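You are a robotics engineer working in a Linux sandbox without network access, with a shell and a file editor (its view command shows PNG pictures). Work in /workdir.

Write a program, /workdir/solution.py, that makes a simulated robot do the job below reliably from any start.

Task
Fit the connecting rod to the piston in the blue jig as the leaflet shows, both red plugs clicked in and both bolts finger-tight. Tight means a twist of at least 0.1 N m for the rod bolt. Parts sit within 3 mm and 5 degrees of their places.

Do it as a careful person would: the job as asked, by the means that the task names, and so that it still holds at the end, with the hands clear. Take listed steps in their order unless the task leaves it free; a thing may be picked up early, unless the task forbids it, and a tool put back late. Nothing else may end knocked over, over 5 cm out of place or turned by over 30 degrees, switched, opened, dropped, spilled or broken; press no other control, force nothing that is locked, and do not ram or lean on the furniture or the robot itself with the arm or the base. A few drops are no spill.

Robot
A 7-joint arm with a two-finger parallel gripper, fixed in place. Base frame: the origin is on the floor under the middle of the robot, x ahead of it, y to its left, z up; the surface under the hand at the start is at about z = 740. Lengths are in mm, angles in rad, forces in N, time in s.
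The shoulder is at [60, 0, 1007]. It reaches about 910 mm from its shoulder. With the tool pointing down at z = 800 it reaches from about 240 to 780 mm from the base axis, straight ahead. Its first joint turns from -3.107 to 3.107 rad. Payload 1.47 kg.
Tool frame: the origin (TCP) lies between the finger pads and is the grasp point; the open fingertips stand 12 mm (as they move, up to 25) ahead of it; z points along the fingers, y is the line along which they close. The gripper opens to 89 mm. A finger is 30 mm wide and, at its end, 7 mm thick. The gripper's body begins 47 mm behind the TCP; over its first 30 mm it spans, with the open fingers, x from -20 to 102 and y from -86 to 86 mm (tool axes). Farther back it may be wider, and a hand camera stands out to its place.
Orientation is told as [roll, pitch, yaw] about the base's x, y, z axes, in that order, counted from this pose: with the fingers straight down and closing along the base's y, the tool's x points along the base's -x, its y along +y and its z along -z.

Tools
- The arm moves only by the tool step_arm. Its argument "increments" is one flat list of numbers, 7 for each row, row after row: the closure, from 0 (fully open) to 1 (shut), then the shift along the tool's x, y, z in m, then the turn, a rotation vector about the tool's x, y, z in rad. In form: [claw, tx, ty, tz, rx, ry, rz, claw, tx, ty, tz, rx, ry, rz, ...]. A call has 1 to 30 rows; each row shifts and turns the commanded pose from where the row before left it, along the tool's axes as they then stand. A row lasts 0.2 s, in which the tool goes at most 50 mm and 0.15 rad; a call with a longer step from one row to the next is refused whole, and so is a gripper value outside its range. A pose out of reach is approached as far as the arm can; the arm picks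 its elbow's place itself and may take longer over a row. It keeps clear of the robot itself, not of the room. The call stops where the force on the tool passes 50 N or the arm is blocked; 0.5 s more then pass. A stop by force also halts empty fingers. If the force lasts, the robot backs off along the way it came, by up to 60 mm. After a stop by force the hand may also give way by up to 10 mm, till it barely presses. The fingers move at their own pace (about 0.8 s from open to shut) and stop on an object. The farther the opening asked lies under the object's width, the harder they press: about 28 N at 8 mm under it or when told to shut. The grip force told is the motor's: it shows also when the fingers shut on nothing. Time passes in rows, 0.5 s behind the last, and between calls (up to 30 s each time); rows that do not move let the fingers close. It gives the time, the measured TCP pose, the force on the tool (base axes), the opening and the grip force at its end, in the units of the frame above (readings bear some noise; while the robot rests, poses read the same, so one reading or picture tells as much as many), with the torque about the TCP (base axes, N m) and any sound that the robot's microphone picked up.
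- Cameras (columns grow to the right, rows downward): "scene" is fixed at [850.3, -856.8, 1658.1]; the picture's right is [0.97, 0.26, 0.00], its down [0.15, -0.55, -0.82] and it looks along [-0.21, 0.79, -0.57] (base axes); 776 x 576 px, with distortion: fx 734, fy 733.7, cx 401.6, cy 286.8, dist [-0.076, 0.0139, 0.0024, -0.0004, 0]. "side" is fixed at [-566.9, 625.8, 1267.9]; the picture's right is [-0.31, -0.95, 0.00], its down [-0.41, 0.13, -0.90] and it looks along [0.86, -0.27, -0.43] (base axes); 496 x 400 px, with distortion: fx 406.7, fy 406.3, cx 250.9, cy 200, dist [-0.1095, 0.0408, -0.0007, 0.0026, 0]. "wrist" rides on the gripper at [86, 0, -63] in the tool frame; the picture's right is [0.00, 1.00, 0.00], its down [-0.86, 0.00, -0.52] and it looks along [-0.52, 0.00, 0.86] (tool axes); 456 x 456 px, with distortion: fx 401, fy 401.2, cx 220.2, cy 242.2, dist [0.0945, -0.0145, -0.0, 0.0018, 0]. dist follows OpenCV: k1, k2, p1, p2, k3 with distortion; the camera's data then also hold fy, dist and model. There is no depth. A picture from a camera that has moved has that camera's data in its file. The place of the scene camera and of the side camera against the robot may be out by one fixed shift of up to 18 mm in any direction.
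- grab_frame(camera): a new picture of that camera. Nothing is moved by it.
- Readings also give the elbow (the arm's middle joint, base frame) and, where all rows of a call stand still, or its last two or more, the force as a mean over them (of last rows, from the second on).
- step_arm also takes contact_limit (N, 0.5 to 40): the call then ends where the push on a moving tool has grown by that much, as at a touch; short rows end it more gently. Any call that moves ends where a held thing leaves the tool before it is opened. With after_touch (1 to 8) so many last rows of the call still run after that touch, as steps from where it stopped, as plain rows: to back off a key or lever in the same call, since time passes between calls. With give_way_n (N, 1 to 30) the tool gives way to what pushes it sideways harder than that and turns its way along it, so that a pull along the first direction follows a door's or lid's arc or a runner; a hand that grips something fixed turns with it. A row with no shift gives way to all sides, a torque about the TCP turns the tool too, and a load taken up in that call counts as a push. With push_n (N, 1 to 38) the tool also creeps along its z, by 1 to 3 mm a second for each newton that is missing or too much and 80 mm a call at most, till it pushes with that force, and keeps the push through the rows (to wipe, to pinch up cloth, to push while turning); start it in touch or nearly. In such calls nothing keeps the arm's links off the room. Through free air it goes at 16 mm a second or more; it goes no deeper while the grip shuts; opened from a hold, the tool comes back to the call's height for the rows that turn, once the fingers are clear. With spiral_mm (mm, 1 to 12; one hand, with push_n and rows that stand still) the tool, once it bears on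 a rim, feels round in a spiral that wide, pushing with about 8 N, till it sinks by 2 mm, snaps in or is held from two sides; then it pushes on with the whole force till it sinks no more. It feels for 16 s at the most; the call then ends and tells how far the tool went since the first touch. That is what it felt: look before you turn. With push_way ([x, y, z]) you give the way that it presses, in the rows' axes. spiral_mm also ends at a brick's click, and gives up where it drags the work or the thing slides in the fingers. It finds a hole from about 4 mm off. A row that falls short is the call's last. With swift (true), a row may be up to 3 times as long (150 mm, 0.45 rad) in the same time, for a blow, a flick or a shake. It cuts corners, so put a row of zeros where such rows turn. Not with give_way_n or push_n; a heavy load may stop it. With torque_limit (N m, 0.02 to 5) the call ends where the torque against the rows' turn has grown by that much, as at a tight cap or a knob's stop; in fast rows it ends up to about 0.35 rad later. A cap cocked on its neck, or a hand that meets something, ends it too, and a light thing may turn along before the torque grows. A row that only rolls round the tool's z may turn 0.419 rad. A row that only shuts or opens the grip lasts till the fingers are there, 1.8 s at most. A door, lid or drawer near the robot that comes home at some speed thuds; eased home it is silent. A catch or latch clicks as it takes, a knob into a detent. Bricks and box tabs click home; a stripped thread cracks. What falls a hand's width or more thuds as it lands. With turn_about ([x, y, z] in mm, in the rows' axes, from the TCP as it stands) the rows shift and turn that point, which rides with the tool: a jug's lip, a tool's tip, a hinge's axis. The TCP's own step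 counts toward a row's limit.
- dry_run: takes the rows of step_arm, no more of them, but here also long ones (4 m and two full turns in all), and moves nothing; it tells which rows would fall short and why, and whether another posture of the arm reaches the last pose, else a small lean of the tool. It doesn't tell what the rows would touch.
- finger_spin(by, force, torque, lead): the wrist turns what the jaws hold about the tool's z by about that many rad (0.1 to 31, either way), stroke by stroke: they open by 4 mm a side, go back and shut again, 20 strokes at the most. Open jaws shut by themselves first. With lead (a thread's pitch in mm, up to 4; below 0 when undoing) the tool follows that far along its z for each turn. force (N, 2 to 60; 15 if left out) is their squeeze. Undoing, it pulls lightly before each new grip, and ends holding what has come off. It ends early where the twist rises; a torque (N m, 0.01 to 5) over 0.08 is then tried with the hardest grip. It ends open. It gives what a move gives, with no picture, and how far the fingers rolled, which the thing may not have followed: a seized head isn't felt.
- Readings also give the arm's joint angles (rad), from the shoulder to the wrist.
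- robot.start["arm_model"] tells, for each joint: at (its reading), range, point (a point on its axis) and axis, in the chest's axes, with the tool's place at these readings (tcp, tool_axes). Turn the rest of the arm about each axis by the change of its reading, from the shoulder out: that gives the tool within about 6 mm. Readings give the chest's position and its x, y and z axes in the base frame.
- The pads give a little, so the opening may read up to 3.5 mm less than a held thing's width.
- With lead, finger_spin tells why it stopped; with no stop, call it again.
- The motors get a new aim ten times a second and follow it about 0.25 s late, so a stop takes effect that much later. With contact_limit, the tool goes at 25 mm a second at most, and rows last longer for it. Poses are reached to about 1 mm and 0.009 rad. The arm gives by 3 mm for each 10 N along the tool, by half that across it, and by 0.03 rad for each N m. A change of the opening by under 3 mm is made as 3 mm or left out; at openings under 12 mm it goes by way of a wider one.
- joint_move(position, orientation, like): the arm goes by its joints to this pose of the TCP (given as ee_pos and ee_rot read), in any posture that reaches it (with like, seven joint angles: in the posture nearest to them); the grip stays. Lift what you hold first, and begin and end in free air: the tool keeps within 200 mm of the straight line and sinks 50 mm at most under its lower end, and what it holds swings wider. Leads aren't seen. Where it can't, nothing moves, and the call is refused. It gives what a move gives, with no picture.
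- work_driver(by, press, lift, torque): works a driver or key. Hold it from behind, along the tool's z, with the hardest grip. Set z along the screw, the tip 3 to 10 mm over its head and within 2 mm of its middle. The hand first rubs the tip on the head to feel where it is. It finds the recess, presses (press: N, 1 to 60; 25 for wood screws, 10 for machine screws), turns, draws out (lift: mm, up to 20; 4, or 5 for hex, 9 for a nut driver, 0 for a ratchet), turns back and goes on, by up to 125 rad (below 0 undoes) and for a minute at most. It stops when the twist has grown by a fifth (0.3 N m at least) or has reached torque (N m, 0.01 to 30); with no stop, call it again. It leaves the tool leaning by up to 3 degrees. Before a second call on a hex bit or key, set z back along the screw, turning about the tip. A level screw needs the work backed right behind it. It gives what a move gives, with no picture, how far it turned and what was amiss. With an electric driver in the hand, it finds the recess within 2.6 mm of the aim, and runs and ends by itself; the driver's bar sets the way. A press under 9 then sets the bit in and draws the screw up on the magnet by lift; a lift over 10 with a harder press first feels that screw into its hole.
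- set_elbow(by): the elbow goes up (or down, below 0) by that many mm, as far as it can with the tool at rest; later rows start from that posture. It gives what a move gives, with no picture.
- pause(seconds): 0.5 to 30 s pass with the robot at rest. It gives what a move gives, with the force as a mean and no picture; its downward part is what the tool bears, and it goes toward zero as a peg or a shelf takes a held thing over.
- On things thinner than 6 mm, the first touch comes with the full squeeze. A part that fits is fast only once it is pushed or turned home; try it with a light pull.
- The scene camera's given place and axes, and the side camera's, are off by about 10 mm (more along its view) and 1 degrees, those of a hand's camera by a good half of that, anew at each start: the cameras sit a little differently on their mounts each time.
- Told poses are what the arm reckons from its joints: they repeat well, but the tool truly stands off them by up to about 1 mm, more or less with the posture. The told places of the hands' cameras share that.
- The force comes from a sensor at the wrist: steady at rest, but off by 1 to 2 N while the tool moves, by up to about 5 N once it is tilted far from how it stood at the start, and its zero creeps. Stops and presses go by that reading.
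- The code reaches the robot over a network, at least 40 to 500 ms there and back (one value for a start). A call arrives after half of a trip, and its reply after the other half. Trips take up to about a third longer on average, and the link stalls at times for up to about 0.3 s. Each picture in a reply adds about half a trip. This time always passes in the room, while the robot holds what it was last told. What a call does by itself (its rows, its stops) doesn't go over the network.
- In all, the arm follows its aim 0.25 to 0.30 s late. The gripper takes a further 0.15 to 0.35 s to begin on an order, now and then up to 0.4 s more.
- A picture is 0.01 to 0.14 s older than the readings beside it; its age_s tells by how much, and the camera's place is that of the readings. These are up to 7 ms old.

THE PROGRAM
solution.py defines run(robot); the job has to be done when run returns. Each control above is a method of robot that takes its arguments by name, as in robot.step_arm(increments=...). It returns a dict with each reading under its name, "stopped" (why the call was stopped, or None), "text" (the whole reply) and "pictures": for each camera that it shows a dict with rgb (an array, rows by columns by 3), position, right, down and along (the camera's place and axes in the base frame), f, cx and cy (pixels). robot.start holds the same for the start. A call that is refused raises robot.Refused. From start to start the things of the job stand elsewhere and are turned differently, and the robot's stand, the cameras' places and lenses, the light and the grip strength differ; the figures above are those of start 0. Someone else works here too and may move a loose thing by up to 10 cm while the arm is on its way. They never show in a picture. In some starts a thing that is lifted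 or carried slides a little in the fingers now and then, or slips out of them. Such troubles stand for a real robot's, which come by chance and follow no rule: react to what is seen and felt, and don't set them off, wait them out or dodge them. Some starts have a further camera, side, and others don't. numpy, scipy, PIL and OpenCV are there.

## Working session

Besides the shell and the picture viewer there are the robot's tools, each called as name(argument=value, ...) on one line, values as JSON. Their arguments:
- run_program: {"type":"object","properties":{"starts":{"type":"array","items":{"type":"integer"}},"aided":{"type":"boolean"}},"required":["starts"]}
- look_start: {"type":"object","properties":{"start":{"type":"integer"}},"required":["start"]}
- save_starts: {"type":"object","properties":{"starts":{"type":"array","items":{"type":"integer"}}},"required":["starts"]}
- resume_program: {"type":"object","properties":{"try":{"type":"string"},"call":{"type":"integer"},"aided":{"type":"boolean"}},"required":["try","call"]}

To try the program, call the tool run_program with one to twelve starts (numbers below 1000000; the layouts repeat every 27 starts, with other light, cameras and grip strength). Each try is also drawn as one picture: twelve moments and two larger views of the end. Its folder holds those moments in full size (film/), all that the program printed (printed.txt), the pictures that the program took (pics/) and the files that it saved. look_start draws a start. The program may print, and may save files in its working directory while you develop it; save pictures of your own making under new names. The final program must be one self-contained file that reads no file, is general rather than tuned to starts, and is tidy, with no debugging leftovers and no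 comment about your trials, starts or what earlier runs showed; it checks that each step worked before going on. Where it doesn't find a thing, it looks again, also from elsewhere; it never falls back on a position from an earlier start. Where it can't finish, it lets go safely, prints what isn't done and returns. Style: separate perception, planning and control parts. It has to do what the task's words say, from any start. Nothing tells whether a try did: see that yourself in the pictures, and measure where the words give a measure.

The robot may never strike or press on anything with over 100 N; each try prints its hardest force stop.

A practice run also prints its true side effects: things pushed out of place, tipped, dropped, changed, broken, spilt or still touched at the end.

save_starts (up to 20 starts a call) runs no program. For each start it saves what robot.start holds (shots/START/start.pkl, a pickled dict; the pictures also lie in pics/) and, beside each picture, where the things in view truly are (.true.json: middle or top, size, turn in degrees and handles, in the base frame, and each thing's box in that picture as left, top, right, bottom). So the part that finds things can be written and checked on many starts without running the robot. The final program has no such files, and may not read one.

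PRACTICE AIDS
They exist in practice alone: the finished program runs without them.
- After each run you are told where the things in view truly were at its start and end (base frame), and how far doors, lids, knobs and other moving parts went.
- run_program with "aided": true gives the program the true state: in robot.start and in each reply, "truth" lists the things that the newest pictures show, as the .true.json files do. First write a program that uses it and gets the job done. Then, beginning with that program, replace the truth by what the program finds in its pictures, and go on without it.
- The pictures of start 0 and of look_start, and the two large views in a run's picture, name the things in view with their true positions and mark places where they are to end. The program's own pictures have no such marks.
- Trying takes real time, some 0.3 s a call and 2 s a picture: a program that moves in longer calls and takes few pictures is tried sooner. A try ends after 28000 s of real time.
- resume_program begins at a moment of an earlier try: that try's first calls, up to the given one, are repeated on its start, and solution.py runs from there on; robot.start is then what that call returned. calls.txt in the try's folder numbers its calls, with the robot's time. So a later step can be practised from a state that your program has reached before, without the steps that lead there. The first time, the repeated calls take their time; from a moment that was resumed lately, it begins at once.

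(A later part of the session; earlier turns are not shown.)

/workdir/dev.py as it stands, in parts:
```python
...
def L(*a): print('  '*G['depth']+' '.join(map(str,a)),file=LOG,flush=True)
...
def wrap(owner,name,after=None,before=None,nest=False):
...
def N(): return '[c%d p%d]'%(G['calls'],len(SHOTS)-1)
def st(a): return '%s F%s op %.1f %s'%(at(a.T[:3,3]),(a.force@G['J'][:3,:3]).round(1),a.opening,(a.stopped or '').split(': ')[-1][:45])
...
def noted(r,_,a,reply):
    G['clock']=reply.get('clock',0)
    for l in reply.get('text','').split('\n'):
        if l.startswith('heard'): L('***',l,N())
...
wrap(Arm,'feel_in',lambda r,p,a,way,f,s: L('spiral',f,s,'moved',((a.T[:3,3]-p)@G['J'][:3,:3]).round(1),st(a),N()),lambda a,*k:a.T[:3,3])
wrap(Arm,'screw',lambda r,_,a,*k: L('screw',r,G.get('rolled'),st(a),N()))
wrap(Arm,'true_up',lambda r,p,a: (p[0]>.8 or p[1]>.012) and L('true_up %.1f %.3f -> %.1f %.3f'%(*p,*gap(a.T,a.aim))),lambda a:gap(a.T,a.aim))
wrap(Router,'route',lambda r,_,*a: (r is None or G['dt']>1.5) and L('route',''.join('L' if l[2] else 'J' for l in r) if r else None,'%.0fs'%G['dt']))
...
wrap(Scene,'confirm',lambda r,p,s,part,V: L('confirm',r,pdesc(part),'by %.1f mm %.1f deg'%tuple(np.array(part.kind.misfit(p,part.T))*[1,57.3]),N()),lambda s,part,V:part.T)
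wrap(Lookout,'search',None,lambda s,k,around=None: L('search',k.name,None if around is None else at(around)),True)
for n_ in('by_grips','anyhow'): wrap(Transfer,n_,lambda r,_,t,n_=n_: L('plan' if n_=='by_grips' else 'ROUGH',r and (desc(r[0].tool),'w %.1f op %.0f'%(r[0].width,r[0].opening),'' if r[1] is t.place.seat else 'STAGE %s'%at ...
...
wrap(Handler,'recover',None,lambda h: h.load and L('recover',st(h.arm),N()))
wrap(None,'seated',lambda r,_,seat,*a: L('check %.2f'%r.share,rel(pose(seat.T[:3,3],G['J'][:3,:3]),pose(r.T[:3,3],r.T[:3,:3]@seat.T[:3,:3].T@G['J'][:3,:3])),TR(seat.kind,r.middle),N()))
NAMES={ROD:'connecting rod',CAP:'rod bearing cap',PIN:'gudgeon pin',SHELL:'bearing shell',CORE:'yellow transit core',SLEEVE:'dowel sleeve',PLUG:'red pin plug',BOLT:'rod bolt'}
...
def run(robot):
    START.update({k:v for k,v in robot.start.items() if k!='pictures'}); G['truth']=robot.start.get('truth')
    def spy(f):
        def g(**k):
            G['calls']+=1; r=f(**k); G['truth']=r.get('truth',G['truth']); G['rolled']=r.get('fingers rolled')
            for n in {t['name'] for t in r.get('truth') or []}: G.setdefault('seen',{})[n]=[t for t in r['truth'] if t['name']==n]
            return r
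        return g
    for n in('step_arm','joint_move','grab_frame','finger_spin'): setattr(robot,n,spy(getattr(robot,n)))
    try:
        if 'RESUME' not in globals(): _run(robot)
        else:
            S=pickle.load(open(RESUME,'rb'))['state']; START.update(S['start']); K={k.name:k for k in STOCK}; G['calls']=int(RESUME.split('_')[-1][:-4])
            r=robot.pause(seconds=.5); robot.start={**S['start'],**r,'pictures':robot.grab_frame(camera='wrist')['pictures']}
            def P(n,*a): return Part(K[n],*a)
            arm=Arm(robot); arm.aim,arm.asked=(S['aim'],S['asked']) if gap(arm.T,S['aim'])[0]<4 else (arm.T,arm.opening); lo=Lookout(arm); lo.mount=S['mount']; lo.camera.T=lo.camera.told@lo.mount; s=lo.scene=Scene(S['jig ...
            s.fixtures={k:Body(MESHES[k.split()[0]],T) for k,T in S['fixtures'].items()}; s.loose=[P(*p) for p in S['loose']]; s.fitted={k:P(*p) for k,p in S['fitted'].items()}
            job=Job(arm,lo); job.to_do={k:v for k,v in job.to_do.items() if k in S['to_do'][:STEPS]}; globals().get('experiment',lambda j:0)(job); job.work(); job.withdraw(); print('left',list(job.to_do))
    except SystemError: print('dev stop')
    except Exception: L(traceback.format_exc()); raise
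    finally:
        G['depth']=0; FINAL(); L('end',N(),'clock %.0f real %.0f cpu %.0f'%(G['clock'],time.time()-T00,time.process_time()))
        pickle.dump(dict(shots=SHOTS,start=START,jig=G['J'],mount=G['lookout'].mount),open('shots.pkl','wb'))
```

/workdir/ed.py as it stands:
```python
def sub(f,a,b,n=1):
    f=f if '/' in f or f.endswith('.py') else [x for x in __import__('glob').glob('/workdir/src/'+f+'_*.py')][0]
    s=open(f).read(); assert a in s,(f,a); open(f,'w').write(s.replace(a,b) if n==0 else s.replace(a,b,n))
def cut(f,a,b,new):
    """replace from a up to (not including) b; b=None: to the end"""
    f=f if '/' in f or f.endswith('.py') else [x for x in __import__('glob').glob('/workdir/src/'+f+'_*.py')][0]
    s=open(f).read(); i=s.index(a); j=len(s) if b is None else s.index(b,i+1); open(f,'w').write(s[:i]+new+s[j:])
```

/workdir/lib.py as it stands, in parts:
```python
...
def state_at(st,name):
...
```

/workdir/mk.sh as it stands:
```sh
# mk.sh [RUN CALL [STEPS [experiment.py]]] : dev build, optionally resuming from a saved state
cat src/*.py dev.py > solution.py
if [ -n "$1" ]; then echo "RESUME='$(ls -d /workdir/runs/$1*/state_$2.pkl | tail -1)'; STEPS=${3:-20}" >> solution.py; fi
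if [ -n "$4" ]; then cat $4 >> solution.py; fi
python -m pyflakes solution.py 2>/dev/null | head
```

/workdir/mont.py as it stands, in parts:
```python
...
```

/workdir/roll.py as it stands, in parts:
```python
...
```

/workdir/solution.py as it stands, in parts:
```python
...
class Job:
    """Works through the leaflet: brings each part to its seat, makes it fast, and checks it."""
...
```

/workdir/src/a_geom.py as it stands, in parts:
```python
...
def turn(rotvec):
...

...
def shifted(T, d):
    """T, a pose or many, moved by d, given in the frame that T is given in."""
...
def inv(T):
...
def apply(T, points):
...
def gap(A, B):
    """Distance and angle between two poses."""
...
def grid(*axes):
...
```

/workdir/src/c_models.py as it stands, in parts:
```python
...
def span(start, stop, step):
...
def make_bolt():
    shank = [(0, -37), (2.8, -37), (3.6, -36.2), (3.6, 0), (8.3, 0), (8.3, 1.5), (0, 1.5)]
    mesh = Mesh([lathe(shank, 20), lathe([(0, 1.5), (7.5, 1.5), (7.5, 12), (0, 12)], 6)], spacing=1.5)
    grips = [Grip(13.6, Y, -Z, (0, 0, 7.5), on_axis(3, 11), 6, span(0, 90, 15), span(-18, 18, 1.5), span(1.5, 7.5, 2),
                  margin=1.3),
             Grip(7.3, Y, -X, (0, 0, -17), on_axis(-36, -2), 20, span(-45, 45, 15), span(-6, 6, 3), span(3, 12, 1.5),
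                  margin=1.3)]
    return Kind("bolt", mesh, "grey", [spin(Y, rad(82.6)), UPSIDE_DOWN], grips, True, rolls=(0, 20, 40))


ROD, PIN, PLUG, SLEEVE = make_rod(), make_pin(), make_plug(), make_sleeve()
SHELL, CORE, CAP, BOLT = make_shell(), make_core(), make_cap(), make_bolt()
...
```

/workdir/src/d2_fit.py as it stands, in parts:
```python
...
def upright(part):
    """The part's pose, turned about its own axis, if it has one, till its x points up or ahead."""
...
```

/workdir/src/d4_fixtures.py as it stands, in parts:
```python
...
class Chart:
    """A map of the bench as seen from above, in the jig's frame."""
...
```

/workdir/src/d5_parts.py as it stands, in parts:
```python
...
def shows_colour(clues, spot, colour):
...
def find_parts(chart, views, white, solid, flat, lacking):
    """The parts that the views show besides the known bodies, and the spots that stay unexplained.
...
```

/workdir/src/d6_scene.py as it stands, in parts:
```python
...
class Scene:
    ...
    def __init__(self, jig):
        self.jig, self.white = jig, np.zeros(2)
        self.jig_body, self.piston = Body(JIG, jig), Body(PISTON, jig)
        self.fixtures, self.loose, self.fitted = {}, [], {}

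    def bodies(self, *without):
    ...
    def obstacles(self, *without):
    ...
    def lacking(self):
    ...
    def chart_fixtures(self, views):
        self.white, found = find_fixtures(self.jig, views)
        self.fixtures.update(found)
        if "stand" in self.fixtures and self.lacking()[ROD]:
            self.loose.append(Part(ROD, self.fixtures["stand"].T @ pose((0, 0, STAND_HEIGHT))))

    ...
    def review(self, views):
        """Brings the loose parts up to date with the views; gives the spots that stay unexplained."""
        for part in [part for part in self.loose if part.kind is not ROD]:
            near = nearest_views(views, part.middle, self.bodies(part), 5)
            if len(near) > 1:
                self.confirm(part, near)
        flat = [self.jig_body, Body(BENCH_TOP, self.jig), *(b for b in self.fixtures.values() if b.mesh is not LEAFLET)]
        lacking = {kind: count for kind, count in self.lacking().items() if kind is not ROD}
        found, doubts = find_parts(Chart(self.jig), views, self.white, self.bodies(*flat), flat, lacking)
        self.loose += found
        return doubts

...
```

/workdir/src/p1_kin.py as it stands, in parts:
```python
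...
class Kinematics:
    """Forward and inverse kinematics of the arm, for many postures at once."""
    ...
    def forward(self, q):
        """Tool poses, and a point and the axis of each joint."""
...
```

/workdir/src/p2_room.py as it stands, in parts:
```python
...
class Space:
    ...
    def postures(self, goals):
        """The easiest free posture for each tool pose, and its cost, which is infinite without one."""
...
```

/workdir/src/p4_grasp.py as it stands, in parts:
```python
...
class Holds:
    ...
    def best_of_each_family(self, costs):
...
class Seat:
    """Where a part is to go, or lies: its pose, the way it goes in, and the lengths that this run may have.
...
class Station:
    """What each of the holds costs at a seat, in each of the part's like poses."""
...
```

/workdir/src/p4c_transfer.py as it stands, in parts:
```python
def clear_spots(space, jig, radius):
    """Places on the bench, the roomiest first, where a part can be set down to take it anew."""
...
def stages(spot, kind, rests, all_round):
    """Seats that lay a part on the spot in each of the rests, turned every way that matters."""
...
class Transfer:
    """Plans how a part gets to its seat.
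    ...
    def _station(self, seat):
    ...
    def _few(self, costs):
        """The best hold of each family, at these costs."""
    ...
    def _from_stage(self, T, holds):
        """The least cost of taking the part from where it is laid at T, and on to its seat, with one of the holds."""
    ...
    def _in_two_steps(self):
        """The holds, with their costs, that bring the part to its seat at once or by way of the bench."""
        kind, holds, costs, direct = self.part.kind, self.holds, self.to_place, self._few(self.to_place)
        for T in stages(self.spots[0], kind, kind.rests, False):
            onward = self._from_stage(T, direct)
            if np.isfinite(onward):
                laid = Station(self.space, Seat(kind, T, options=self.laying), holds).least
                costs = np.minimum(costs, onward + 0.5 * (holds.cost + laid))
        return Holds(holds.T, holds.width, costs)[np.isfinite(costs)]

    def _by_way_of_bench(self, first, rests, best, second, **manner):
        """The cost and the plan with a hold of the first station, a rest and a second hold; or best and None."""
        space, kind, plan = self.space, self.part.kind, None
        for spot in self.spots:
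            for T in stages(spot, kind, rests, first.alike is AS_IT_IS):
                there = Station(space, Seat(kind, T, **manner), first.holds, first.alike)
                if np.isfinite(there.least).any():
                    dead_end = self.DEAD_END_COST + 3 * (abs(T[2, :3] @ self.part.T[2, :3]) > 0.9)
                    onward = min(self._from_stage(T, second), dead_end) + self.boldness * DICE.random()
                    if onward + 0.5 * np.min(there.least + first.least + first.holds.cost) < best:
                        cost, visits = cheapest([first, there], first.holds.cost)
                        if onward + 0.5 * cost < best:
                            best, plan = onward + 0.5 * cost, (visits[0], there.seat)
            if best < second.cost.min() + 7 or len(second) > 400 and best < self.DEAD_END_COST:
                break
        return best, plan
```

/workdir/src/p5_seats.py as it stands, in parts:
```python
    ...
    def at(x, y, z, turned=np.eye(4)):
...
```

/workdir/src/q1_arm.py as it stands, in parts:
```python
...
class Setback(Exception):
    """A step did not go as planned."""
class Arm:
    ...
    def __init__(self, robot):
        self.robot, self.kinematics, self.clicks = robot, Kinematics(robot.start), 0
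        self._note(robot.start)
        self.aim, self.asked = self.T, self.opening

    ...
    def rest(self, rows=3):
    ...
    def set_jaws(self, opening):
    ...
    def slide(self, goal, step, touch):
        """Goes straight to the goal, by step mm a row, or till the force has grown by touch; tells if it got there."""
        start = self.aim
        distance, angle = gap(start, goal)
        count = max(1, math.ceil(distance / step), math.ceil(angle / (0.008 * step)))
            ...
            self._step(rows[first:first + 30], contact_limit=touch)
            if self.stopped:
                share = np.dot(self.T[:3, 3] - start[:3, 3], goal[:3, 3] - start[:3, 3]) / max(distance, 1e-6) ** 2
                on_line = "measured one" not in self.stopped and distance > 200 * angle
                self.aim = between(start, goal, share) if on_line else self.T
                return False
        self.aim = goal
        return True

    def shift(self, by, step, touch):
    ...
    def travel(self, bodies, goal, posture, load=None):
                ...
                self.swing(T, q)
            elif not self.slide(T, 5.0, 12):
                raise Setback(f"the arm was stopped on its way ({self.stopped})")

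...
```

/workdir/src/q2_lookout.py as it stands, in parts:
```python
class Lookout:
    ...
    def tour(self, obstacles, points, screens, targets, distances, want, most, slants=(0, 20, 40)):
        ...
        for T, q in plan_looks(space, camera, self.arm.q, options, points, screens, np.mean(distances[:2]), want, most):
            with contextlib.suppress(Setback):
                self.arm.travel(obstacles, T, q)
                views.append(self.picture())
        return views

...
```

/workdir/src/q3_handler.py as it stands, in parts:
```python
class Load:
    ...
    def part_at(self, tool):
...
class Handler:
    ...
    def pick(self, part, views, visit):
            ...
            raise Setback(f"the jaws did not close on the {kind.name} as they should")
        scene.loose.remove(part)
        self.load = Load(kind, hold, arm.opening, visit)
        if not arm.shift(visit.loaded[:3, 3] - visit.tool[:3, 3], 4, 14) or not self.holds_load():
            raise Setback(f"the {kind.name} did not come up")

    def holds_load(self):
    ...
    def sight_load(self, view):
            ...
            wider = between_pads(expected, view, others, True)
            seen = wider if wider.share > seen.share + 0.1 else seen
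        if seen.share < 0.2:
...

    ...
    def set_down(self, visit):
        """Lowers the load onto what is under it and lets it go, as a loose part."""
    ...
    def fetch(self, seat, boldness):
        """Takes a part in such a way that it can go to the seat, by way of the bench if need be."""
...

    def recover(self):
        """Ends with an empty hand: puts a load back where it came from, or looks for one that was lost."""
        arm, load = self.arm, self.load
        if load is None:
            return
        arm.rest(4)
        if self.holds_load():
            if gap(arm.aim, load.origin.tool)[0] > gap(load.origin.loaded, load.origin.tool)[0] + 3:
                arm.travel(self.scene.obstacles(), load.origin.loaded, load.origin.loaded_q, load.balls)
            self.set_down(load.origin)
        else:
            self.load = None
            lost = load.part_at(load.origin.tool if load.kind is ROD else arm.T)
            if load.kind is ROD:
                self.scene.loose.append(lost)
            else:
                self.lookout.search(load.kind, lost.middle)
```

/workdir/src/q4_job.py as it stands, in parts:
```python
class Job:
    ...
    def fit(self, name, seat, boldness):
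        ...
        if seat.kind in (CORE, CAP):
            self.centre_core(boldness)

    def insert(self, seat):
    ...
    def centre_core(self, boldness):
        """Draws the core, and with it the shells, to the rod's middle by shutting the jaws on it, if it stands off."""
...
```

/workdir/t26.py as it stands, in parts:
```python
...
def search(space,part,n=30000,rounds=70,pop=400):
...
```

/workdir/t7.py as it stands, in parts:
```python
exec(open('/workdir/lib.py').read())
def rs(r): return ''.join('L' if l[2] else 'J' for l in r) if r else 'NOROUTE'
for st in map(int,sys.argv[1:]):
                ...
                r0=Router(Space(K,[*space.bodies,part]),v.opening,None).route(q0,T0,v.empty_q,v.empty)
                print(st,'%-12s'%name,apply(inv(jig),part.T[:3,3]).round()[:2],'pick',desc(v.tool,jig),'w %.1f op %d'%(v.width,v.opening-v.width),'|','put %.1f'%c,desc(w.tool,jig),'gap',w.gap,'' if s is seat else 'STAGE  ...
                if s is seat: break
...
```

```bash
cd /workdir; python - <<'E'
from ed import *
sub('q3',"seen = wider if wider.share > seen.share + 0.1 else seen","seen = wider if wider.share > max(seen.share + 0.1, 0.38) else seen")
sub('q4',"""            self.centre_core(boldness)
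""","""            with contextlib.suppress(Setback):
                self.centre_core(boldness)
""")
s=open('dev.py').read()
s=s.replace("wrap(Arm,'screw',lambda r,_,a,*k: L('screw',r,G.get('rolled'),st(a),N()))","wrap(Arm,'screw',lambda r,_,a,*k: L('screw',r,G.get('rolled'),st(a),N()))\nwrap(Arm,'roll_to',lambda r,_,a,*k,**o: o and L('stroke q7 %.2f'%a.q[6],st(a),G.get('moment')))")
s=s.replace("    G['clock']=reply.get('clock',0)\n","    G['clock']=reply.get('clock',0); G['moment']=reply.get('moment')\n")
s=s.replace("job=Job(arm,lo); job.to_do={k:v for k,v in job.to_do.items()","job=Job(arm,lo); job.to_do={k:v for k,v in job.seats.items()")
s=s.replace("lambda r,_,seat,*a: L('check","lambda r,_,seat,*a: L('check')) if 0 else wrap(None,'seated',lambda r,_,seat,*a: L('check") if 0 else s
open('dev.py','w').write(s)
s=open('t7.py').read()
s=s.replace("def rs(r)","""def off(r,q,hold,kind):
    if not r: return ''
    Q=np.concatenate([np.linspace(a,b,30) for a,b in zip([q]+[l[1] for l in r],[l[1] for l in r])]); P=(inv(jig)@K.forward(Q)[0]@inv(hold)@[*kind.mesh.middle,1])[:,:3]
    return 'Y%.0f X%.0f Z%.0f%s'%(P[:,1].min(),P[:,0].max(),P[:,2].max(),' OFF' if P[:,1].min()<-165 or P[:,0].max()>615 else '')
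def rs(r)""").replace("rs(r0),rs(r),","rs(r0),rs(r),off(r,v.loaded_q,v.hold,part.kind),")
open('t7.py','w').write(s)
E
sh mk.sh 034_start8 695; grep -n "" runs/034_start8/calls.txt | sed -n '683,685p' | cut -c1-100
export OMP_NUM_THREADS=1 OPENBLAS_NUM_THREADS=1; (python t7.py $(seq 0 26) > v/plan.txt 2>&1 &)
```

```text
683:683 1461.5 s grab_frame
684:684 1463.1 s step_arm
685:685 1465.7 s joint_move
```

resume_program(try="034_start8", call=683, aided=true)

```text
start 8: the program ran to its end; ended at 1777 s after 139 calls; force stops 0; side effects: none; picture: runs/040_start8/film.png
truly, at the start (base frame, mm): connecting rod middle [656.0, -143.0, 831.0], turned -75.0 degrees; rod bearing cap middle [747.0, -390.0, 757.0], turned 6.0 degrees; bare piston middle [636.0, 10.0, 790.0], turned -90.0 degrees; gudgeon pin middle [523.0, -27.0, 754.0], turned 93.0 degrees; bearing shell middle [537.0, -138.0, 753.0], turned 59.0 degrees; bearing shell middle [686.0, -391.0, 753.0], turned -105.0 degrees; yellow transit core middle [592.0, -420.0, 768.0], turned 26.0 degrees; dowel sleeve middle [568.0, 224.0, 756.0], turned -66.0 degrees; dowel sleeve middle [761.0, -44.0, 748.0], turned 99.0 degrees; red pin plug middle [624.0, 220.0, 767.0], turned 83.0 degrees; red pin plug middle [529.0, -276.0, 767.0], turned 83.0 degrees; rod bolt middle [503.0, 273.0, 747.0], turned 130.0 degrees; rod bolt middle [501.0, 216.0, 747.0], turned 175.0 degrees; orange rod stand middle [666.0, -140.0, 816.0], turned -75.0 degrees
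truly, at the end (base frame, mm): connecting rod middle [636.0, 10.0, 859.0], turned -91.0 degrees; rod bearing cap middle [636.0, 10.0, 953.0], turned -91.0 degrees; bare piston middle [636.0, 10.0, 790.0], turned -90.0 degrees; yellow transit core middle [636.0, 12.0, 935.0], turned 89.0 degrees; red pin plug middle [636.0, 47.0, 801.0], turned -179.0 degrees; red pin plug middle [636.0, -27.0, 801.0], turned 0.0 degrees; rod bolt middle [672.0, 10.0, 947.0], turned 142.0 degrees; rod bolt middle [599.0, 11.0, 947.0], turned -80.0 degrees; orange rod stand middle [665.0, -140.0, 816.0], turned -75.0 degrees
left []
```

```bash
cd /workdir; cut -c1-150 runs/040_start8/log.txt; python roll.py 040
```

```text
== rear bolt 0.0 [c696 p-1] clock 1463 real 1 cpu 1
  check 0.51 [-0.   0.5  0.6] r[ 0.1 -0.   0. ] true [ 2.  1. -0.] tilt 0 [c703 p1]
  jig seen [ 0.  -0.3  0.3]
  advanced short -0.5 [ -0.5  36.3 252.5] F[-0.3  0.2  0.1] op 24.8  [c709 p2]
  touch 5 [  0.1  36.6 254.7] F[ 0.2 -0.6  0. ] op 12.8 the force on the tool changed by as much as w to go 10.3 [c711 p2]
  stroke q7 1.93 [  0.1  36.2 252.4] F[-0.5  0.   0.1] op 12.8  [-0.05, 0.09, 0.02]
  stroke q7 1.94 [  0.   36.3 252. ] F[-0.6  0.2  0.1] op 12.8  [-0.05, 0.06, 0.02]
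  stroke q7 1.94 [ -0.3  36.7 252.2] F[-0.8  0.1 -0.1] op 13.3  [-0.07, 0.09, 0.05]
  stroke q7 1.94 [ -0.4  36.7 252.1] F[-0.5  0.4 -1.9] op 13.3  [-0.03, 0.06, 0.04]
  stroke q7 1.94 [ -0.5  36.6 252.7] F[-0.6  0.4 -0.1] op 13.3  [-0.03, 0.07, 0.02]
  stroke q7 1.93 [ -0.1  36.4 252.6] F[-0.6 -0.1 -0.1] op 13.3  [-0.05, 0.06, 0.04]
  stroke q7 -1.81 [ -0.1  36.9 252.5] F[ 0.   0.2 -0.1] op 13.9 the torque grew by the amount asked; the comm [-0.04, 0.07, 0.1]
  screw True None [  0.2  37.2 252.6] F[-0.5  0.3 -0. ] op 24.0  [c745 p2]
  check 0.52 [-0.5  0.2  0.6] r[ 0.3 -0.2  0. ] true [ 2. -0. -1.] tilt 0 [c753 p4]
== front bolt 0.0 [c753 p4] clock 1591 real 227 cpu 2
  confirm True bolt [-216.7 -135.2    6.9] lying 0.61 by 0.4 mm 0.2 deg [c763 p6]
  plan ('[-233.3 -136.6   30.6] tilt 7 lean -0 cam 5', 'w 13.6 op 27', '') 1s
  picked op 13.3 refit 0.4 mm 0.1 deg [c772 p8]
  carried [-20.8 -31.  247.9] tilt 90 lean -0 cam 165 gap 8 op 21.6 [c775 p8]
  pads 0.57 [ 0.9 -1.2] 1.2 deg true [1. 1. 0.] tilt 1 p9
  jig seen [-0.1 -0.8 -0.6]
  true_up 1.2 0.002 -> 1.3 0.002
  advanced short -0.6 [-21.6 -31.1 246.8] F[ 1.2 -0.5  0.1] op 12.8  [c780 p9]
  left [-65.1 -19.9 245.7] F[ 0.4 -0.1  0. ] op 21.9  [c782 p9]
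  check 0.53 [-0.5 -0.2  4.9] r[-0.2 -1.  -0. ] true [ 1.  1. -1.] tilt 0 [c790 p11]
  jig seen [-0.   0.1  1.1]
  advanced short -0.7 [ -0.2 -36.4 253.1] F[-0.6  0.2 -0.3] op 24.8  [c796 p12]
  stroke q7 2.05 [ -0.5 -36.5 252.3] F[-0.5  0.8 -2.4] op 13.3  [-0.04, 0.06, 0.03]
  stroke q7 2.05 [ -0.3 -36.5 252.2] F[-0.6  0.4 -2.1] op 13.3  [-0.1, 0.0, 0.03]
  stroke q7 2.04 [ -0.1 -36.7 252.5] F[-0.4  0.6 -2.2] op 13.3  [-0.04, 0.01, 0.03]
  stroke q7 2.05 [  0.1 -36.7 252.5] F[-0.6  0.4 -2.4] op 13.3  [-0.04, 0.03, 0.03]
  stroke q7 2.05 [ -0.3 -36.5 252.6] F[-0.6  0.7 -2.4] op 13.3  [-0.04, 0.01, 0.04]
  stroke q7 1.82 [  0.3 -36.4 252.7] F[ 0.3  0.  -0.3] op 13.3 the torque grew by the amount asked; the comm [-0.07, 0.03, -0.05]
  screw True None [ -0.2 -36.3 252.4] F[-0.6  0.2 -0.5] op 24.8  [c824 p12]
  check 0.55 [-1.  -0.1  0.5] r[ 0.2 -0.4  0. ] true [ 1.  0. -1.] tilt 0 [c832 p14]
FINAL lower shell [ 1  1 26]/180; core [ 0  1 -1]/7; upper shell [1 1 0]/180;
end [c833 p14] clock 1777 real 468 cpu 8
# 040_start8
 c699 check core195 6[0, 2] shell209 179[1, 1] cap213 0[2, 1]
 c749 check core195 6[0, 1] shell209 180[1, 1] cap213 0[2, 1]
 c828 check core195 7[0, 1] shell209 180[1, 1] cap213 0[2, 1]
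```

```bash
cd /workdir; sleep 420; tail -1 v/plan.txt | cut -c1-60; grep -E 'NO|LOOP|Error' v/plan.txt | cut -c1-170; echo; grep -c . v/plan.txt; grep -c OFF v/plan.txt; grep OFF v/plan.txt | awk '{print $1,$2,$3,$(NF-5),$(NF-4),$(NF-3),$(NF-2),$(NF-1)}' | head -50 | column -c 200
```

```text
8 upper shell  [402.  50.] pick tilt 15 lean   0 cam   75 w 
3 front bolt LOOP

129
7bash: column: command not found
```

```bash
cd /workdir; grep OFF v/plan.txt | cut -c1-190; grep '^3 front bolt' v/plan.txt | cut -c1-190; grep -c STAGE v/plan.txt; awk '{for(i=1;i<=NF;i++) if($i=="t" && $(i+1)>12) print $1,$2,$3,$(i+1)}' v/plan.txt | tr '\n' ';'
```

```text
0 right plug   [ 275. -107.] pick tilt 21 lean   0 cam   -1 w 15.5 op 13 | put 2.7 tilt 75 lean -75 cam    0 gap 0  t 1.1 0.8 J LJL Y-259 X471 Z114 OFF
0 front bolt   [-216.  139.] pick tilt 22 lean  -0 cam -107 w 24.0 op 4 | put 0.5 tilt 22 lean  -0 cam  -77 gap 0 STAGE [436. -79.   8.] t 25.9 0.9 JL LJL Y-185 X440 Z303 OFF
3 front bolt   [-74.  60.] pick tilt 38 lean   0 cam -176 w 7.3 op 13 | put 1.3 tilt 60 lean  -0 cam   90 gap 0 STAGE [420.  23.  12.] t 6.2 1.0 JL JJJ Y-182 X684 Z425 OFF
6 rear sleeve  [ 142. -165.] pick tilt 15 lean  -0 cam   90 w 12.0 op 13 | put 1.8 tilt 75 lean   0 cam  180 gap 1.5  t 9.1 0.4 JL LJJ Y-165 X142 Z539 OFF
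6 cap          [ 437. -124.] pick tilt  0 lean   0 cam    8 w 24.0 op 13 | put 0.5 tilt  0 lean   0 cam   90 gap 1.5  t 0.8 0.3 J LJ Y-169 X438 Z253 OFF
7 core         [190. 118.] pick tilt 60 lean   0 cam  157 w 32.0 op 13 | put 0.0 tilt  0 lean   0 cam   90 gap 0  t 1.2 5.9 JJJL LJJJ Y-244 X215 Z664 OFF
7 rear bolt    [-87. -82.] pick tilt  7 lean   0 cam -107 w 7.3 op 13 | put 1.0 tilt  8 lean  -0 cam  -30 gap 0 STAGE [449.  -1.   8.] t 4.5 1.0 JJ JJ Y-190 X460 Z343 OFF
3 front bolt   [-74.  60.] pick tilt 38 lean   0 cam -176 w 7.3 op 13 | put 1.3 tilt 60 lean  -0 cam   90 gap 0 STAGE [420.  23.  12.] t 6.2 1.0 JL JJJ Y-182 X684 Z425 OFF
3 front bolt   [420.  23.] pick tilt 45 lean  -0 cam   15 w 7.3 op 13 | put 0.7 tilt 45 lean  -0 cam   60 gap 0 STAGE [460. -67.  12.] t 5.9 0.2 JJ J Y-67 X460 Z69
3 front bolt   [460. -67.] pick tilt 45 lean  -0 cam   30 w 7.3 op 13 | put 0.7 tilt 45 lean  -0 cam   60 gap 0 STAGE [460. -67.  12.] t 6.1 0.3 JJ J Y-69 X460 Z69
3 front bolt   [460. -67.] pick tilt 45 lean  -0 cam   30 w 7.3 op 13 | put 0.7 tilt 45 lean  -0 cam   60 gap 0 STAGE [460. -67.  12.] t 6.3 0.3 JJ J Y-69 X460 Z69
3 front bolt LOOP
26
0 pin [-265. 16.6;0 front bolt 25.9;1 pin [-271. 16.5;1 front sleeve 13.0;1 rear bolt 39.4;1 front bolt 35.4;2 pin [-127. 20.5;2 front sleeve 12.3;3 pin [-283. 19.1;3 rear sleeve 13.4;3 front sleeve 12.1;4 pin [-136. 19.8;4 rear sleeve 13.0;4 front sleeve 15.1;4 front bolt 27.2;5 pin [ 13.4;5 rear bolt 24.9;5 front bolt 49.9;6 pin [-120. 16.9;6 front sleeve 14.4;7 pin [ 17.0;8 pin [ 15.2;8 rear sleeve 39.4;8 front sleeve 13.7;8 cap [400. 17.9;
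```

```bash
cd /workdir; cat > t34.py <<'E'
exec(open('/workdir/lib.py').read())
jig,space,part,seat=state_at(3,'front bolt')
t=Transfer(space,jig,part,seat,0); print(part.T[2,:3],apply(inv(jig),part.middle),t.to_place.min(),np.isfinite(t.to_place).sum())
sec=t._few(t.to_place); print(len(sec),sec.cost.round(1))
pick=t._station(Seat(BOLT,upright(part))); tp=t.holds.cost+pick.least; print('pick',tp.min(),np.isfinite(tp).sum())
first=Station(space,pick.seat,t.holds[t.holds.best_of_each_family(tp)])
for spot in t.spots[:2]:
  print(apply(inv(jig),spot))
  for T in stages(spot,BOLT,BOLT.rests,False):
    there=Station(space,Seat(BOLT,T,options=t.laying),first.holds,first.alike)
    print(' ',T[2,:3].round(2),'%.1f %.1f'%((there.least+first.least+first.holds.cost).min(),t._from_stage(T,sec)),end=';')
E
export OMP_NUM_THREADS=1 OPENBLAS_NUM_THREADS=1; python t34.py
```

```text
[-0.99 -0.02  0.13] [-86.4   59.58  14.74] 0.4486655214368994 264
40 [1.3 0.4 1.3 0.4 1.5 0.6 1.5 0.6 1.8 0.8 1.8 0.8 2.1 1.2 1.1 1.2 2.1 1.2 1.1 1.2 2.7 1.6 2.4 1.6 2.7 1.6 2.3 1.6 2.5 2.5 2.5 2.  2.  2.  2.9 2.9 2.9 2.5 2.5 2.5]
pick 0.15538229764252423 34
[460. -67.   0.]
  [-0.99  0.    0.13] inf 4.3;  [-0.99  0.    0.13] inf 4.3;  [-0.99  0.    0.13] inf 4.5;  [-0.99  0.    0.13] inf 4.6;  [-0.99  0.    0.13] inf 4.6;  [-0.99  0.    0.13] inf 4.3;  [-0.99  0.    0.13] inf 4.3;  [-0.99  0.    0.13] inf 4.4;  [-0.99  0.    0.13] inf 4.7;  [-0.99  0.    0.13] inf 4.7;  [-0.99  0.    0.13] inf 4.7;  [-0.99  0.    0.13] inf 4.6;  [ 0.  0. -1.] 2.9 inf;[420.  23.   0.]
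  [-0.99  0.    0.13] inf 4.3;  [-0.99  0.    0.13] inf 4.3;  [-0.99  0.    0.13] inf 4.3;  [-0.99  0.    0.13] inf 4.4;  [-0.99  0.    0.13] inf 4.4;  [-0.99  0.    0.13] inf 4.3;  [-0.99  0.    0.13] inf 4.3;  [-0.99  0.    0.13] inf 4.3;  [-0.99  0.    0.13] inf 4.6;  [-0.99  0.    0.13] inf 4.7;  [-0.99  0.    0.13] inf 5.0;  [-0.99  0.    0.13] inf 4.6;  [ 0.  0. -1.] 2.9 inf;
```

```bash
cd /workdir; python - <<'E'
from ed import *
f='/workdir/src/p4c_transfer.py'
sub(f,"dead_end = self.DEAD_END_COST + 3 * (abs(T[2, :3] @ self.part.T[2, :3]) > 0.9)","dead_end = self.DEAD_END_COST if T[2, :3] @ upright(self.part)[2, :3] > 0.9 else np.inf")
sub('c',"grips, True, rolls=(0, 20, 40))","grips, True, rolls=(0, 20, 40), drops=(0, 5))")
E
sleep 500; tail -1 v/plan.txt | cut -c1-60; grep -E 'NO|LOOP|Error' v/plan.txt | cut -c1-170
```

```text
12 front sleeve [-93. 116.] pick tilt 15 lean  -0 cam -135 w
3 front bolt LOOP
9 front bolt [138. 141.   7.] NO PLAN 25.2
```

```bash
cd /workdir; pgrep -af t7.py; tail -1 v/plan.txt | cut -c1-60; grep -E 'NO|LOOP|Error' v/plan.txt | cut -c1-170; grep -n "dead_end" src/p4c_transfer.py; grep -n "drops=" src/c_models.py | cut -c1-140
```

```text
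15 rear bolt    [-297. -105.] pick tilt 15 lean -14 cam  123
3 front bolt LOOP
9 front bolt [138. 141.   7.] NO PLAN 25.2
15 right plug   [ 275. -100.] pick tilt 14 lean   0 cam    0 w 15.5 op 13 | put 7.2 tilt 75 lean -75 cam   -7 gap 0  t 1.5 5.2 J NOROUTE 
15 front sleeve [ -3. 130.   8.] NO PLAN 36.5
102:                    dead_end = self.DEAD_END_COST if T[2, :3] @ upright(self.part)[2, :3] > 0.9 else np.inf
103:                    onward = min(self._from_stage(T, second), dead_end) + self.boldness * DICE.random()
108:    def __init__(self, name, mesh, colour, rests, grips, lathed=False, reversible=False, rolls=(0,), drops=(0,)):
185:    return Kind("shell", mesh, "copper", [np.eye(4), UPSIDE_DOWN, Z_TO_X], grips, drops=(0, 14, 19))
211:    return Kind("bolt", mesh, "grey", [spin(Y, rad(82.6)), UPSIDE_DOWN], grips, True, rolls=(0, 20, 40), drops=(0, 5))
```

```bash
cd /workdir; python - <<'E'
from ed import *
sub('q1',"self.robot, self.kinematics, self.clicks = robot, Kinematics(robot.start), 0","self.robot, self.kinematics, self.clicks, self.bumped = robot, Kinematics(robot.start), 0, False")
sub('q1',"""            if self.stopped:
                raise Setback(f"the arm was stopped on its way ({self.stopped})")

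    def travel""","""            if self.stopped:
                self._halt()

    def _halt(self):
        self.bumped = self.bumped or "force" in self.stopped
        raise Setback(f"the arm was stopped on its way ({self.stopped.split(';')[0]})")

    def travel""")
sub('q1',"""            elif not self.slide(T, 5.0, 12):
                raise Setback(f"the arm was stopped on its way ({self.stopped})")""","""            elif not self.slide(T, 5.0, 12):
                self._halt()""")
cut('q3',"    def recover(self):",None,'''    def recover(self):
        """Ends with an empty hand and a true chart: puts a load back, or looks for one that was lost."""
        arm, load = self.arm, self.load
        if load is not None:
            arm.rest(4)
            if self.holds_load():
                if gap(arm.aim, load.origin.tool)[0] > gap(load.origin.loaded, load.origin.tool)[0] + 3:
                    arm.travel(self.scene.obstacles(), load.origin.loaded, load.origin.loaded_q, load.balls)
                self.set_down(load.origin)
            elif load.kind is ROD:
                self.load = None
                self.scene.loose.append(load.part_at(load.origin.tool))
            else:
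                self.load = None
                self.lookout.search(load.kind, load.part_at(arm.T).middle)
        if arm.bumped:
            arm.bumped = False
            self.lookout.search(None)


''')
s=open('dev.py').read(); s=s.replace("L('search',k.name,","L('search',k and k.name,"); open('dev.py','w').write(s)
E
sed -n 1,146p src/d4_fixtures.py | sed -n '/^def find_fixtures/,$p'; sed -n '/^def convincing/,$p' src/d5_parts.py | head -5; cat src/d5_parts.py | sed -n 1,88p
```

```text
def find_fixtures(jig, views):
    """The bench's tint in the views, and by name those of the stand, the boards and the leaflet that they show."""
    chart, others = Chart(jig), [Body(JIG, jig), Body(PISTON, jig)]
    masks = [~view.silhouette([*others, *view.fingers]) for view in views]
    tints = middle_values(chart.layers(views, [view.tints for view in views], masks, BOARD_TOP))
    white = np.median(tints[np.linalg.norm(tints, axis=2) > 0], axis=0)
    for _ in range(2):
        white = np.median(tints[np.linalg.norm(tints - white, axis=2) < 0.2], axis=0)
    found = {}
    for name, mesh, colour in (("stand", STAND, "orange"), ("wide board", WIDE_BOARD, "wood"),
                               ("narrow board", NARROW_BOARD, "wood")):
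        likely = likeness(tints - white, colour)
        for body in found.values():
            likely[body.mesh.distance(apply(inv(body.T), chart.points + 4 * Z), 5) < 3] = 0
        guesses = [T @ spin(Z, rad(yaw)) for T in find_plate(chart, likely, mesh) for yaw in (-2, 0, 2)]
        near = nearest_views(views, guesses[0][:3, 3] + 15 * Z, others, 7) if guesses else []
        body = near and find_fixture(mesh, guesses, near, [*others, *found.values()], 0.25)
        if body:
            found[name] = body
    guesses = [jig @ pose((x, y, 0), turn(Z * rad(yaw))) for x, y, yaw in grid((-600, -540, -480), (-15, 45), span(-16, 16, 2))]
    near = nearest_views(views, apply(jig, (-350, -40, 100)), others, 6)
    body = near and find_fixture(LEAFLET, guesses, near, [*others, *found.values()], 0.2)
    if body:
        found["leaflet"] = body
    return white, found


def convincing(kind):
    """The share of its edges that has to show, for a part to be believed.

    Its colour may speak for it, and of a sleeve often little but the bore stands out from the bench.
    """
def stir_of(chart, clues):
    """Where on the chart the views agree that something unknown lies, from 0 to 1."""
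    disc, stirs = cv2.getStructuringElement(cv2.MORPH_ELLIPSE, (15, 15)), []
    for clue in clues:
        colourful = np.maximum(likeness(clue.tints, "red", 0.3), likeness(clue.tints, "yellow", 0.3))
        stir = np.maximum(clue.edges.max(0), colourful)
        stirs.append(cv2.GaussianBlur(cv2.morphologyEx(stir, cv2.MORPH_CLOSE, disc), (0, 0), 2))
    views, masks = [clue.view for clue in clues], [clue.open for clue in clues]
    found = []
    for height in (6, 15, 26):
        layers = chart.layers(views, stirs, masks, height)
        found.append(middle_values(layers, 0.25) * (np.isfinite(layers).sum(0) > 1))
    return cv2.GaussianBlur(np.max(found, axis=0), (0, 0), 1)


def colour_error(part, clues):
    """How far the middle tint of the pixels that the part would cover is from its own."""
    tints = np.concatenate([clue.tints[clue.view.silhouette([part]) & clue.open] for clue in clues])
    return np.linalg.norm(np.median(tints, axis=0) - TINTS[part.kind.colour]) if len(tints) else 0.0


def shows_colour(clues, spot, colour):
    around = (spot + grid(span(-14, 14, 2), span(-14, 14, 2), [12]))[None]
    shares = [np.mean(likeness(sample(clue.tints, clue.view.project(around)), colour, 0.3) > 0.6) for clue in clues]
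    return np.median(shares) > 0.04


def convincing(kind):
    """The share of its edges that has to show, for a part to be believed.

    Its colour may speak for it, and of a sleeve often little but the bore stands out from the bench.
    """
    return 0.33 if kind.colour == "grey" and kind is not SLEEVE else 0.27


def credible(part, others, jig, lacking):
    """Whether a part that has just been found is likely to be real: the odder it lies, the better it has to show."""
    skin = apply(part.T, part.kind.skin)
    sunk = min(body.mesh.distance(apply(inv(body.T), skin), 5).min() for body in others)
    odd = not part.lying and part.kind.colour not in ("red", "yellow")
    return (-2.5 < sunk < 3 and in_box(apply(inv(jig), part.middle)[:2], *BENCH)
            and part.share > convincing(part.kind) + 0.07 * odd + 0.15 * (lacking[part.kind] <= 0))


def recognise(spot, clues, others, floors, jig, lacking):
    """The part that best explains the clues near the spot, lying on or between the floors; or None."""
    views, guesses = [clue.view for clue in clues], []
    for kind in STOCK:
        if kind is not ROD and shows_colour(clues, spot, kind.colour):
            reach = min(kind.mesh.radius, 36)
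            shifts = grid(span(-reach, reach, 2), span(-reach, reach, 2), floors)
            shifts = shifts[np.hypot(*shifts[:, :2].T) <= reach]
            found = [best_shift(Part(kind, shifted(T, spot)), clues[:4], others, shifts) for T in kind.lies]
            guesses += [(support, Part(kind, T)) for support, T in sorted(found, key=lambda guess: -guess[0])[:3]]
    parts = [measured(part, views, others, jig[2, 3], (6, 4, 2, 2))
             for _, part in sorted(guesses, key=lambda guess: -guess[0])[:9]]
    parts = [part for part in parts if credible(part, others, jig, lacking) and colour_error(part, clues) < 0.3]
    return max(parts, key=lambda part: (part.share - 0.24) * part.length, default=None)


def find_parts(chart, views, white, solid, flat, lacking):
    """The parts that the views show besides the known bodies, and the spots that stay unexplained.

    Faint traces are followed only while parts are lacking.
    """
    clues = {view: Clues(view, white, solid, flat) for view in views}
    stir, found, doubts = stir_of(chart, list(clues.values())), [], []
    lacking = collections.Counter(lacking)
    while stir.max() > (0.3 if +lacking else 0.55) and len(doubts) < (8 if +lacking else 3):
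        spot, others = chart.points[np.unravel_index(np.argmax(stir), stir.shape)], [*solid, *flat, *found]
        stir[np.linalg.norm(chart.points - spot, axis=2) < 16] = 0
        near = [clues[view] for view in nearest_views(views, spot + 12 * Z, others, 6)]
        raised = any(body.mesh.distance(apply(inv(body.T), spot + 6 * Z), 40) < 40
                     for body in flat if body.mesh is not BENCH_TOP)
        floors = (0, 4, 8, 11.5) if raised else (0,)
        part = recognise(spot, near, others, floors, chart.jig, lacking) if len(near) > 1 else None
        if part is None:
            doubts.append(spot)
            continue
        found.append(part)
        lacking[part.kind] -= 1
        for height in (5, 15, 26):
            stir[part.mesh.distance(apply(inv(part.T), chart.points + height * Z), 20) < 18] = 0
        for clue in clues.values():
            clue.explain(part)
    return found, doubts
```

```bash
cd /workdir; sed -n '/^def best_shift/,/^def /p' src/d4_fixtures.py src/d1_view.py src/d5_parts.py | head -24; python - <<'E'
from ed import *
sub('d5',"""        if kind is not ROD and shows_colour(clues, spot, kind.colour):
            reach = min(kind.mesh.radius, 36)
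            shifts = grid(span(-reach, reach, 2), span(-reach, reach, 2), floors)
""","""        if (kind is not ROD or lacking[ROD] > 0) and shows_colour(clues, spot, kind.colour):
            reach, step = (72, 3) if kind is ROD else (min(kind.mesh.radius, 36), 2)
            shifts = grid(span(-reach, reach, step), span(-reach, reach, step), floors)
""")
sub('d6',"""        if "stand" in self.fixtures and self.lacking()[ROD]:""","""        if "stand" in self.fixtures and self.lacking()[ROD] and ROD not in self.taken:""")
sub('d6',"self.fixtures, self.loose, self.fitted = {}, [], {}","self.fixtures, self.loose, self.fitted, self.taken = {}, [], {}, set()")
sub('d6',"""        lacking = {kind: count for kind, count in self.lacking().items() if kind is not ROD}
        found, doubts = find_parts(Chart(self.jig), views, self.white, self.bodies(*flat), flat, lacking)
""","""        found, doubts = find_parts(Chart(self.jig), views, self.white, self.bodies(*flat), flat, self.lacking())
""")
sub('q3',"""        scene.loose.remove(part)
        self.load""","""        scene.loose.remove(part)
        scene.taken.add(kind)
        self.load""")
E
cat > x3.py <<'E'
def experiment(job):
    arm,h,s=job.arm,job.handler,job.scene; name=list(job.to_do)[0]; seat=job.to_do[name]
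    h.fetch(seat,0); spot=list(itertools.islice(clear_spots(h.space(),s.jig,90),1))[0]
    T=arm.aim.copy(); T[:3,:3]=turn(s.jig[:3,1]*0.25)@T[:3,:3]; low=apply(T@inv(h.load.hold),seat.kind.mesh.corners)[:,2].min()
    T=shifted(T,spot+Z*25-[*T[:2,3],low]); q,c=h.space().postures(T[None]); arm.travel(s.obstacles(),T,q[0],h.load.balls); arm.set_jaws(50); arm.rest(6); arm.shift(Z*60,5,20); arm.set_jaws(0); L('dropped at',at(spot))
E
ls runs/034_start8/state_*; tail -1 v/plan.txt | cut -c1-30
```

```text
def best_shift(body, clues, others, shifts):
    """The support of the body at the best of the shifts, and its pose there."""
    support = sum(clue.support(body, others, shifts) for clue in clues)
    return support.max(), shifted(body.T, shifts[np.argmax(support)])


class Chart:
    """A map of the bench as seen from above, in the jig's frame."""

    CELL = 3.0

    def __init__(self, jig):
        self.jig = jig
        xs, ys = span(-480, BENCH[1, 0], self.CELL), span(BENCH[0, 1], BENCH[1, 1], self.CELL)
        self.points = apply(jig, np.stack([*np.meshgrid(xs, ys), np.zeros((len(ys), len(xs)))], -1))

    def layers(self, views, images, masks, height):
        """What each image shows of the level at that height: NaN where its mask or its frame hides it."""
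        found = []
        for view, image, mask in zip(views, images, masks):
            uv = view.project(self.points + height * Z)
            layer = sample(image.astype(np.float32), uv)
            layer[~view.within(uv) | (sample(mask.astype(np.uint8), uv) == 0)] = np.nan
            found.append(layer)
runs/034_start8/state_112.pkl
runs/034_start8/state_155.pkl
runs/034_start8/state_193.pkl
runs/034_start8/state_225.pkl
runs/034_start8/state_257.pkl
runs/034_start8/state_327.pkl
runs/034_start8/state_361.pkl
runs/034_start8/state_453.pkl
runs/034_start8/state_492.pkl
runs/034_start8/state_522.pkl
runs/034_start8/state_556.pkl
runs/034_start8/state_616.pkl
runs/034_start8/state_695.pkl
runs/034_start8/state_714.pkl
runs/034_start8/state_732.pkl
runs/034_start8/state_750.pkl
runs/034_start8/state_768.pkl
runs/034_start8/state_787.pkl
runs/034_start8/state_93.pkl
16 rear sleeve  [-258. -147.] 
```

```bash
cd /workdir; sh mk.sh 034_start8 93 2 x3.py
```

```text
(no output)
```

resume_program(try="034_start8", call=93, aided=true)

```text
start 8: the program crashed; ended at 180 s after 21 calls; force stops 0; side effects: rod rod is still touched; picture: runs/041_start8/film.png
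truly, at the start (base frame, mm): connecting rod middle [656.0, -143.0, 831.0], turned -75.0 degrees; rod bearing cap middle [747.0, -390.0, 757.0], turned 6.0 degrees; bare piston middle [636.0, 10.0, 790.0], turned -90.0 degrees; gudgeon pin middle [523.0, -27.0, 754.0], turned 93.0 degrees; bearing shell middle [537.0, -138.0, 753.0], turned 59.0 degrees; bearing shell middle [686.0, -391.0, 753.0], turned -105.0 degrees; yellow transit core middle [592.0, -420.0, 768.0], turned 26.0 degrees; dowel sleeve middle [568.0, 224.0, 756.0], turned -66.0 degrees; dowel sleeve middle [761.0, -44.0, 748.0], turned 99.0 degrees; red pin plug middle [624.0, 220.0, 767.0], turned 83.0 degrees; red pin plug middle [529.0, -276.0, 767.0], turned 83.0 degrees; rod bolt middle [503.0, 273.0, 747.0], turned 130.0 degrees; rod bolt middle [501.0, 216.0, 747.0], turned 175.0 degrees; orange rod stand middle [666.0, -140.0, 816.0], turned -75.0 degrees
truly, at the end (base frame, mm): connecting rod middle [655.0, -143.0, 995.0], turned -75.0 degrees; rod bearing cap middle [747.0, -390.0, 757.0], turned 6.0 degrees; bare piston middle [636.0, 10.0, 790.0], turned -90.0 degrees; gudgeon pin middle [523.0, -27.0, 754.0], turned 93.0 degrees; bearing shell middle [537.0, -138.0, 753.0], turned 59.0 degrees; bearing shell middle [686.0, -391.0, 753.0], turned -105.0 degrees; yellow transit core middle [592.0, -420.0, 768.0], turned 26.0 degrees; dowel sleeve middle [568.0, 224.0, 756.0], turned -66.0 degrees; red pin plug middle [624.0, 220.0, 767.0], turned 83.0 degrees; red pin plug middle [529.0, -276.0, 767.0], turned 83.0 degrees; rod bolt middle [503.0, 273.0, 747.0], turned 130.0 degrees; rod bolt middle [501.0, 216.0, 747.0], turned 175.0 degrees; orange rod stand middle [665.0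, -140.0, 816.0], turned -75.0 degrees; narrow parts board middle [619.0, -279.0, 753.0], turned -90.0 degrees
Traceback (most recent call last):
  File "solution.py", line 2800, in run
    job=Job(arm,lo); job.to_do={k:v for k,v in job.seats.items() if k in S['to_do'][:STEPS]}; globals().get('experiment',lambda j:0)(job); job.work(); job.withdraw(); print('left',list(job.to_do))
                                                                                              ~~~~~~~~~~~~~~~~~~~~~~~~~~~~~~~~~~~~~~^^^^^
  File "solution.py", line 2809, in experiment
    h.fetch(seat,0); spot=list(itertools.islice(clear_spots(h.space(),s.jig,90),1))[0]
                          ~~~~~~~~~~~~~~~~~~~~~~~~~~~~~~~~~~~~~~~~~~~~~~~~~~~~~~~~~^^^
IndexError: list index out of range
```

```bash
cd /workdir; python - <<'E'
from ed import *
f='/workdir/src/p4c_transfer.py'
sub(f,"""        for T in stages(self.spots[0], kind, kind.rests, False):
            onward = self._from_stage(T, direct)""","""        for T in (T for spot in self.spots[:1] for T in stages(spot, kind, kind.rests, False)):
            onward = self._from_stage(T, direct)""")
E
sed -i 's/s.jig,90),1/s.jig,45),1/' x3.py; sh mk.sh 034_start8 93 2 x3.py
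```

```text
(no output)
```

resume_program(try="034_start8", call=93, aided=true)

```text
start 8: the program ran to its end; ended at 548 s after 113 calls; force stops 0; side effects: none; picture: runs/042_start8/film.png
truly, at the start (base frame, mm): connecting rod middle [656.0, -143.0, 831.0], turned -75.0 degrees; rod bearing cap middle [747.0, -390.0, 757.0], turned 6.0 degrees; bare piston middle [636.0, 10.0, 790.0], turned -90.0 degrees; gudgeon pin middle [523.0, -27.0, 754.0], turned 93.0 degrees; bearing shell middle [537.0, -138.0, 753.0], turned 59.0 degrees; bearing shell middle [686.0, -391.0, 753.0], turned -105.0 degrees; yellow transit core middle [592.0, -420.0, 768.0], turned 26.0 degrees; dowel sleeve middle [568.0, 224.0, 756.0], turned -66.0 degrees; dowel sleeve middle [761.0, -44.0, 748.0], turned 99.0 degrees; red pin plug middle [624.0, 220.0, 767.0], turned 83.0 degrees; red pin plug middle [529.0, -276.0, 767.0], turned 83.0 degrees; rod bolt middle [503.0, 273.0, 747.0], turned 130.0 degrees; rod bolt middle [501.0, 216.0, 747.0], turned 175.0 degrees; orange rod stand middle [666.0, -140.0, 816.0], turned -75.0 degrees
truly, at the end (base frame, mm): connecting rod middle [520.0, -320.0, 757.0], turned 28.0 degrees; rod bearing cap middle [747.0, -390.0, 757.0], turned 6.0 degrees; bare piston middle [636.0, 10.0, 790.0], turned -90.0 degrees; gudgeon pin middle [523.0, -27.0, 754.0], turned 93.0 degrees; bearing shell middle [537.0, -138.0, 753.0], turned 59.0 degrees; bearing shell middle [686.0, -391.0, 753.0], turned -105.0 degrees; yellow transit core middle [592.0, -420.0, 768.0], turned 26.0 degrees; dowel sleeve middle [568.0, 224.0, 756.0], turned -66.0 degrees; red pin plug middle [624.0, 220.0, 767.0], turned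 83.0 degrees; red pin plug middle [529.0, -272.0, 767.0], turned 86.0 degrees; rod bolt middle [503.0, 273.0, 747.0], turned 130.0 degrees; rod bolt middle [501.0, 216.0, 747.0], turned 175.0 degrees; orange rod stand middle [665.0, -140.0, 816.0], turned -75.0 degrees
rod: there is no way to take the rod
rod: there is no way to take the rod
rod: there is no way to take the rod
rod: there is no way to take the rod
rod: there is no way to take the rod
rod: there is no way to take the rod
rod: there is no way to take the rod
left ['rod', 'pin']
```

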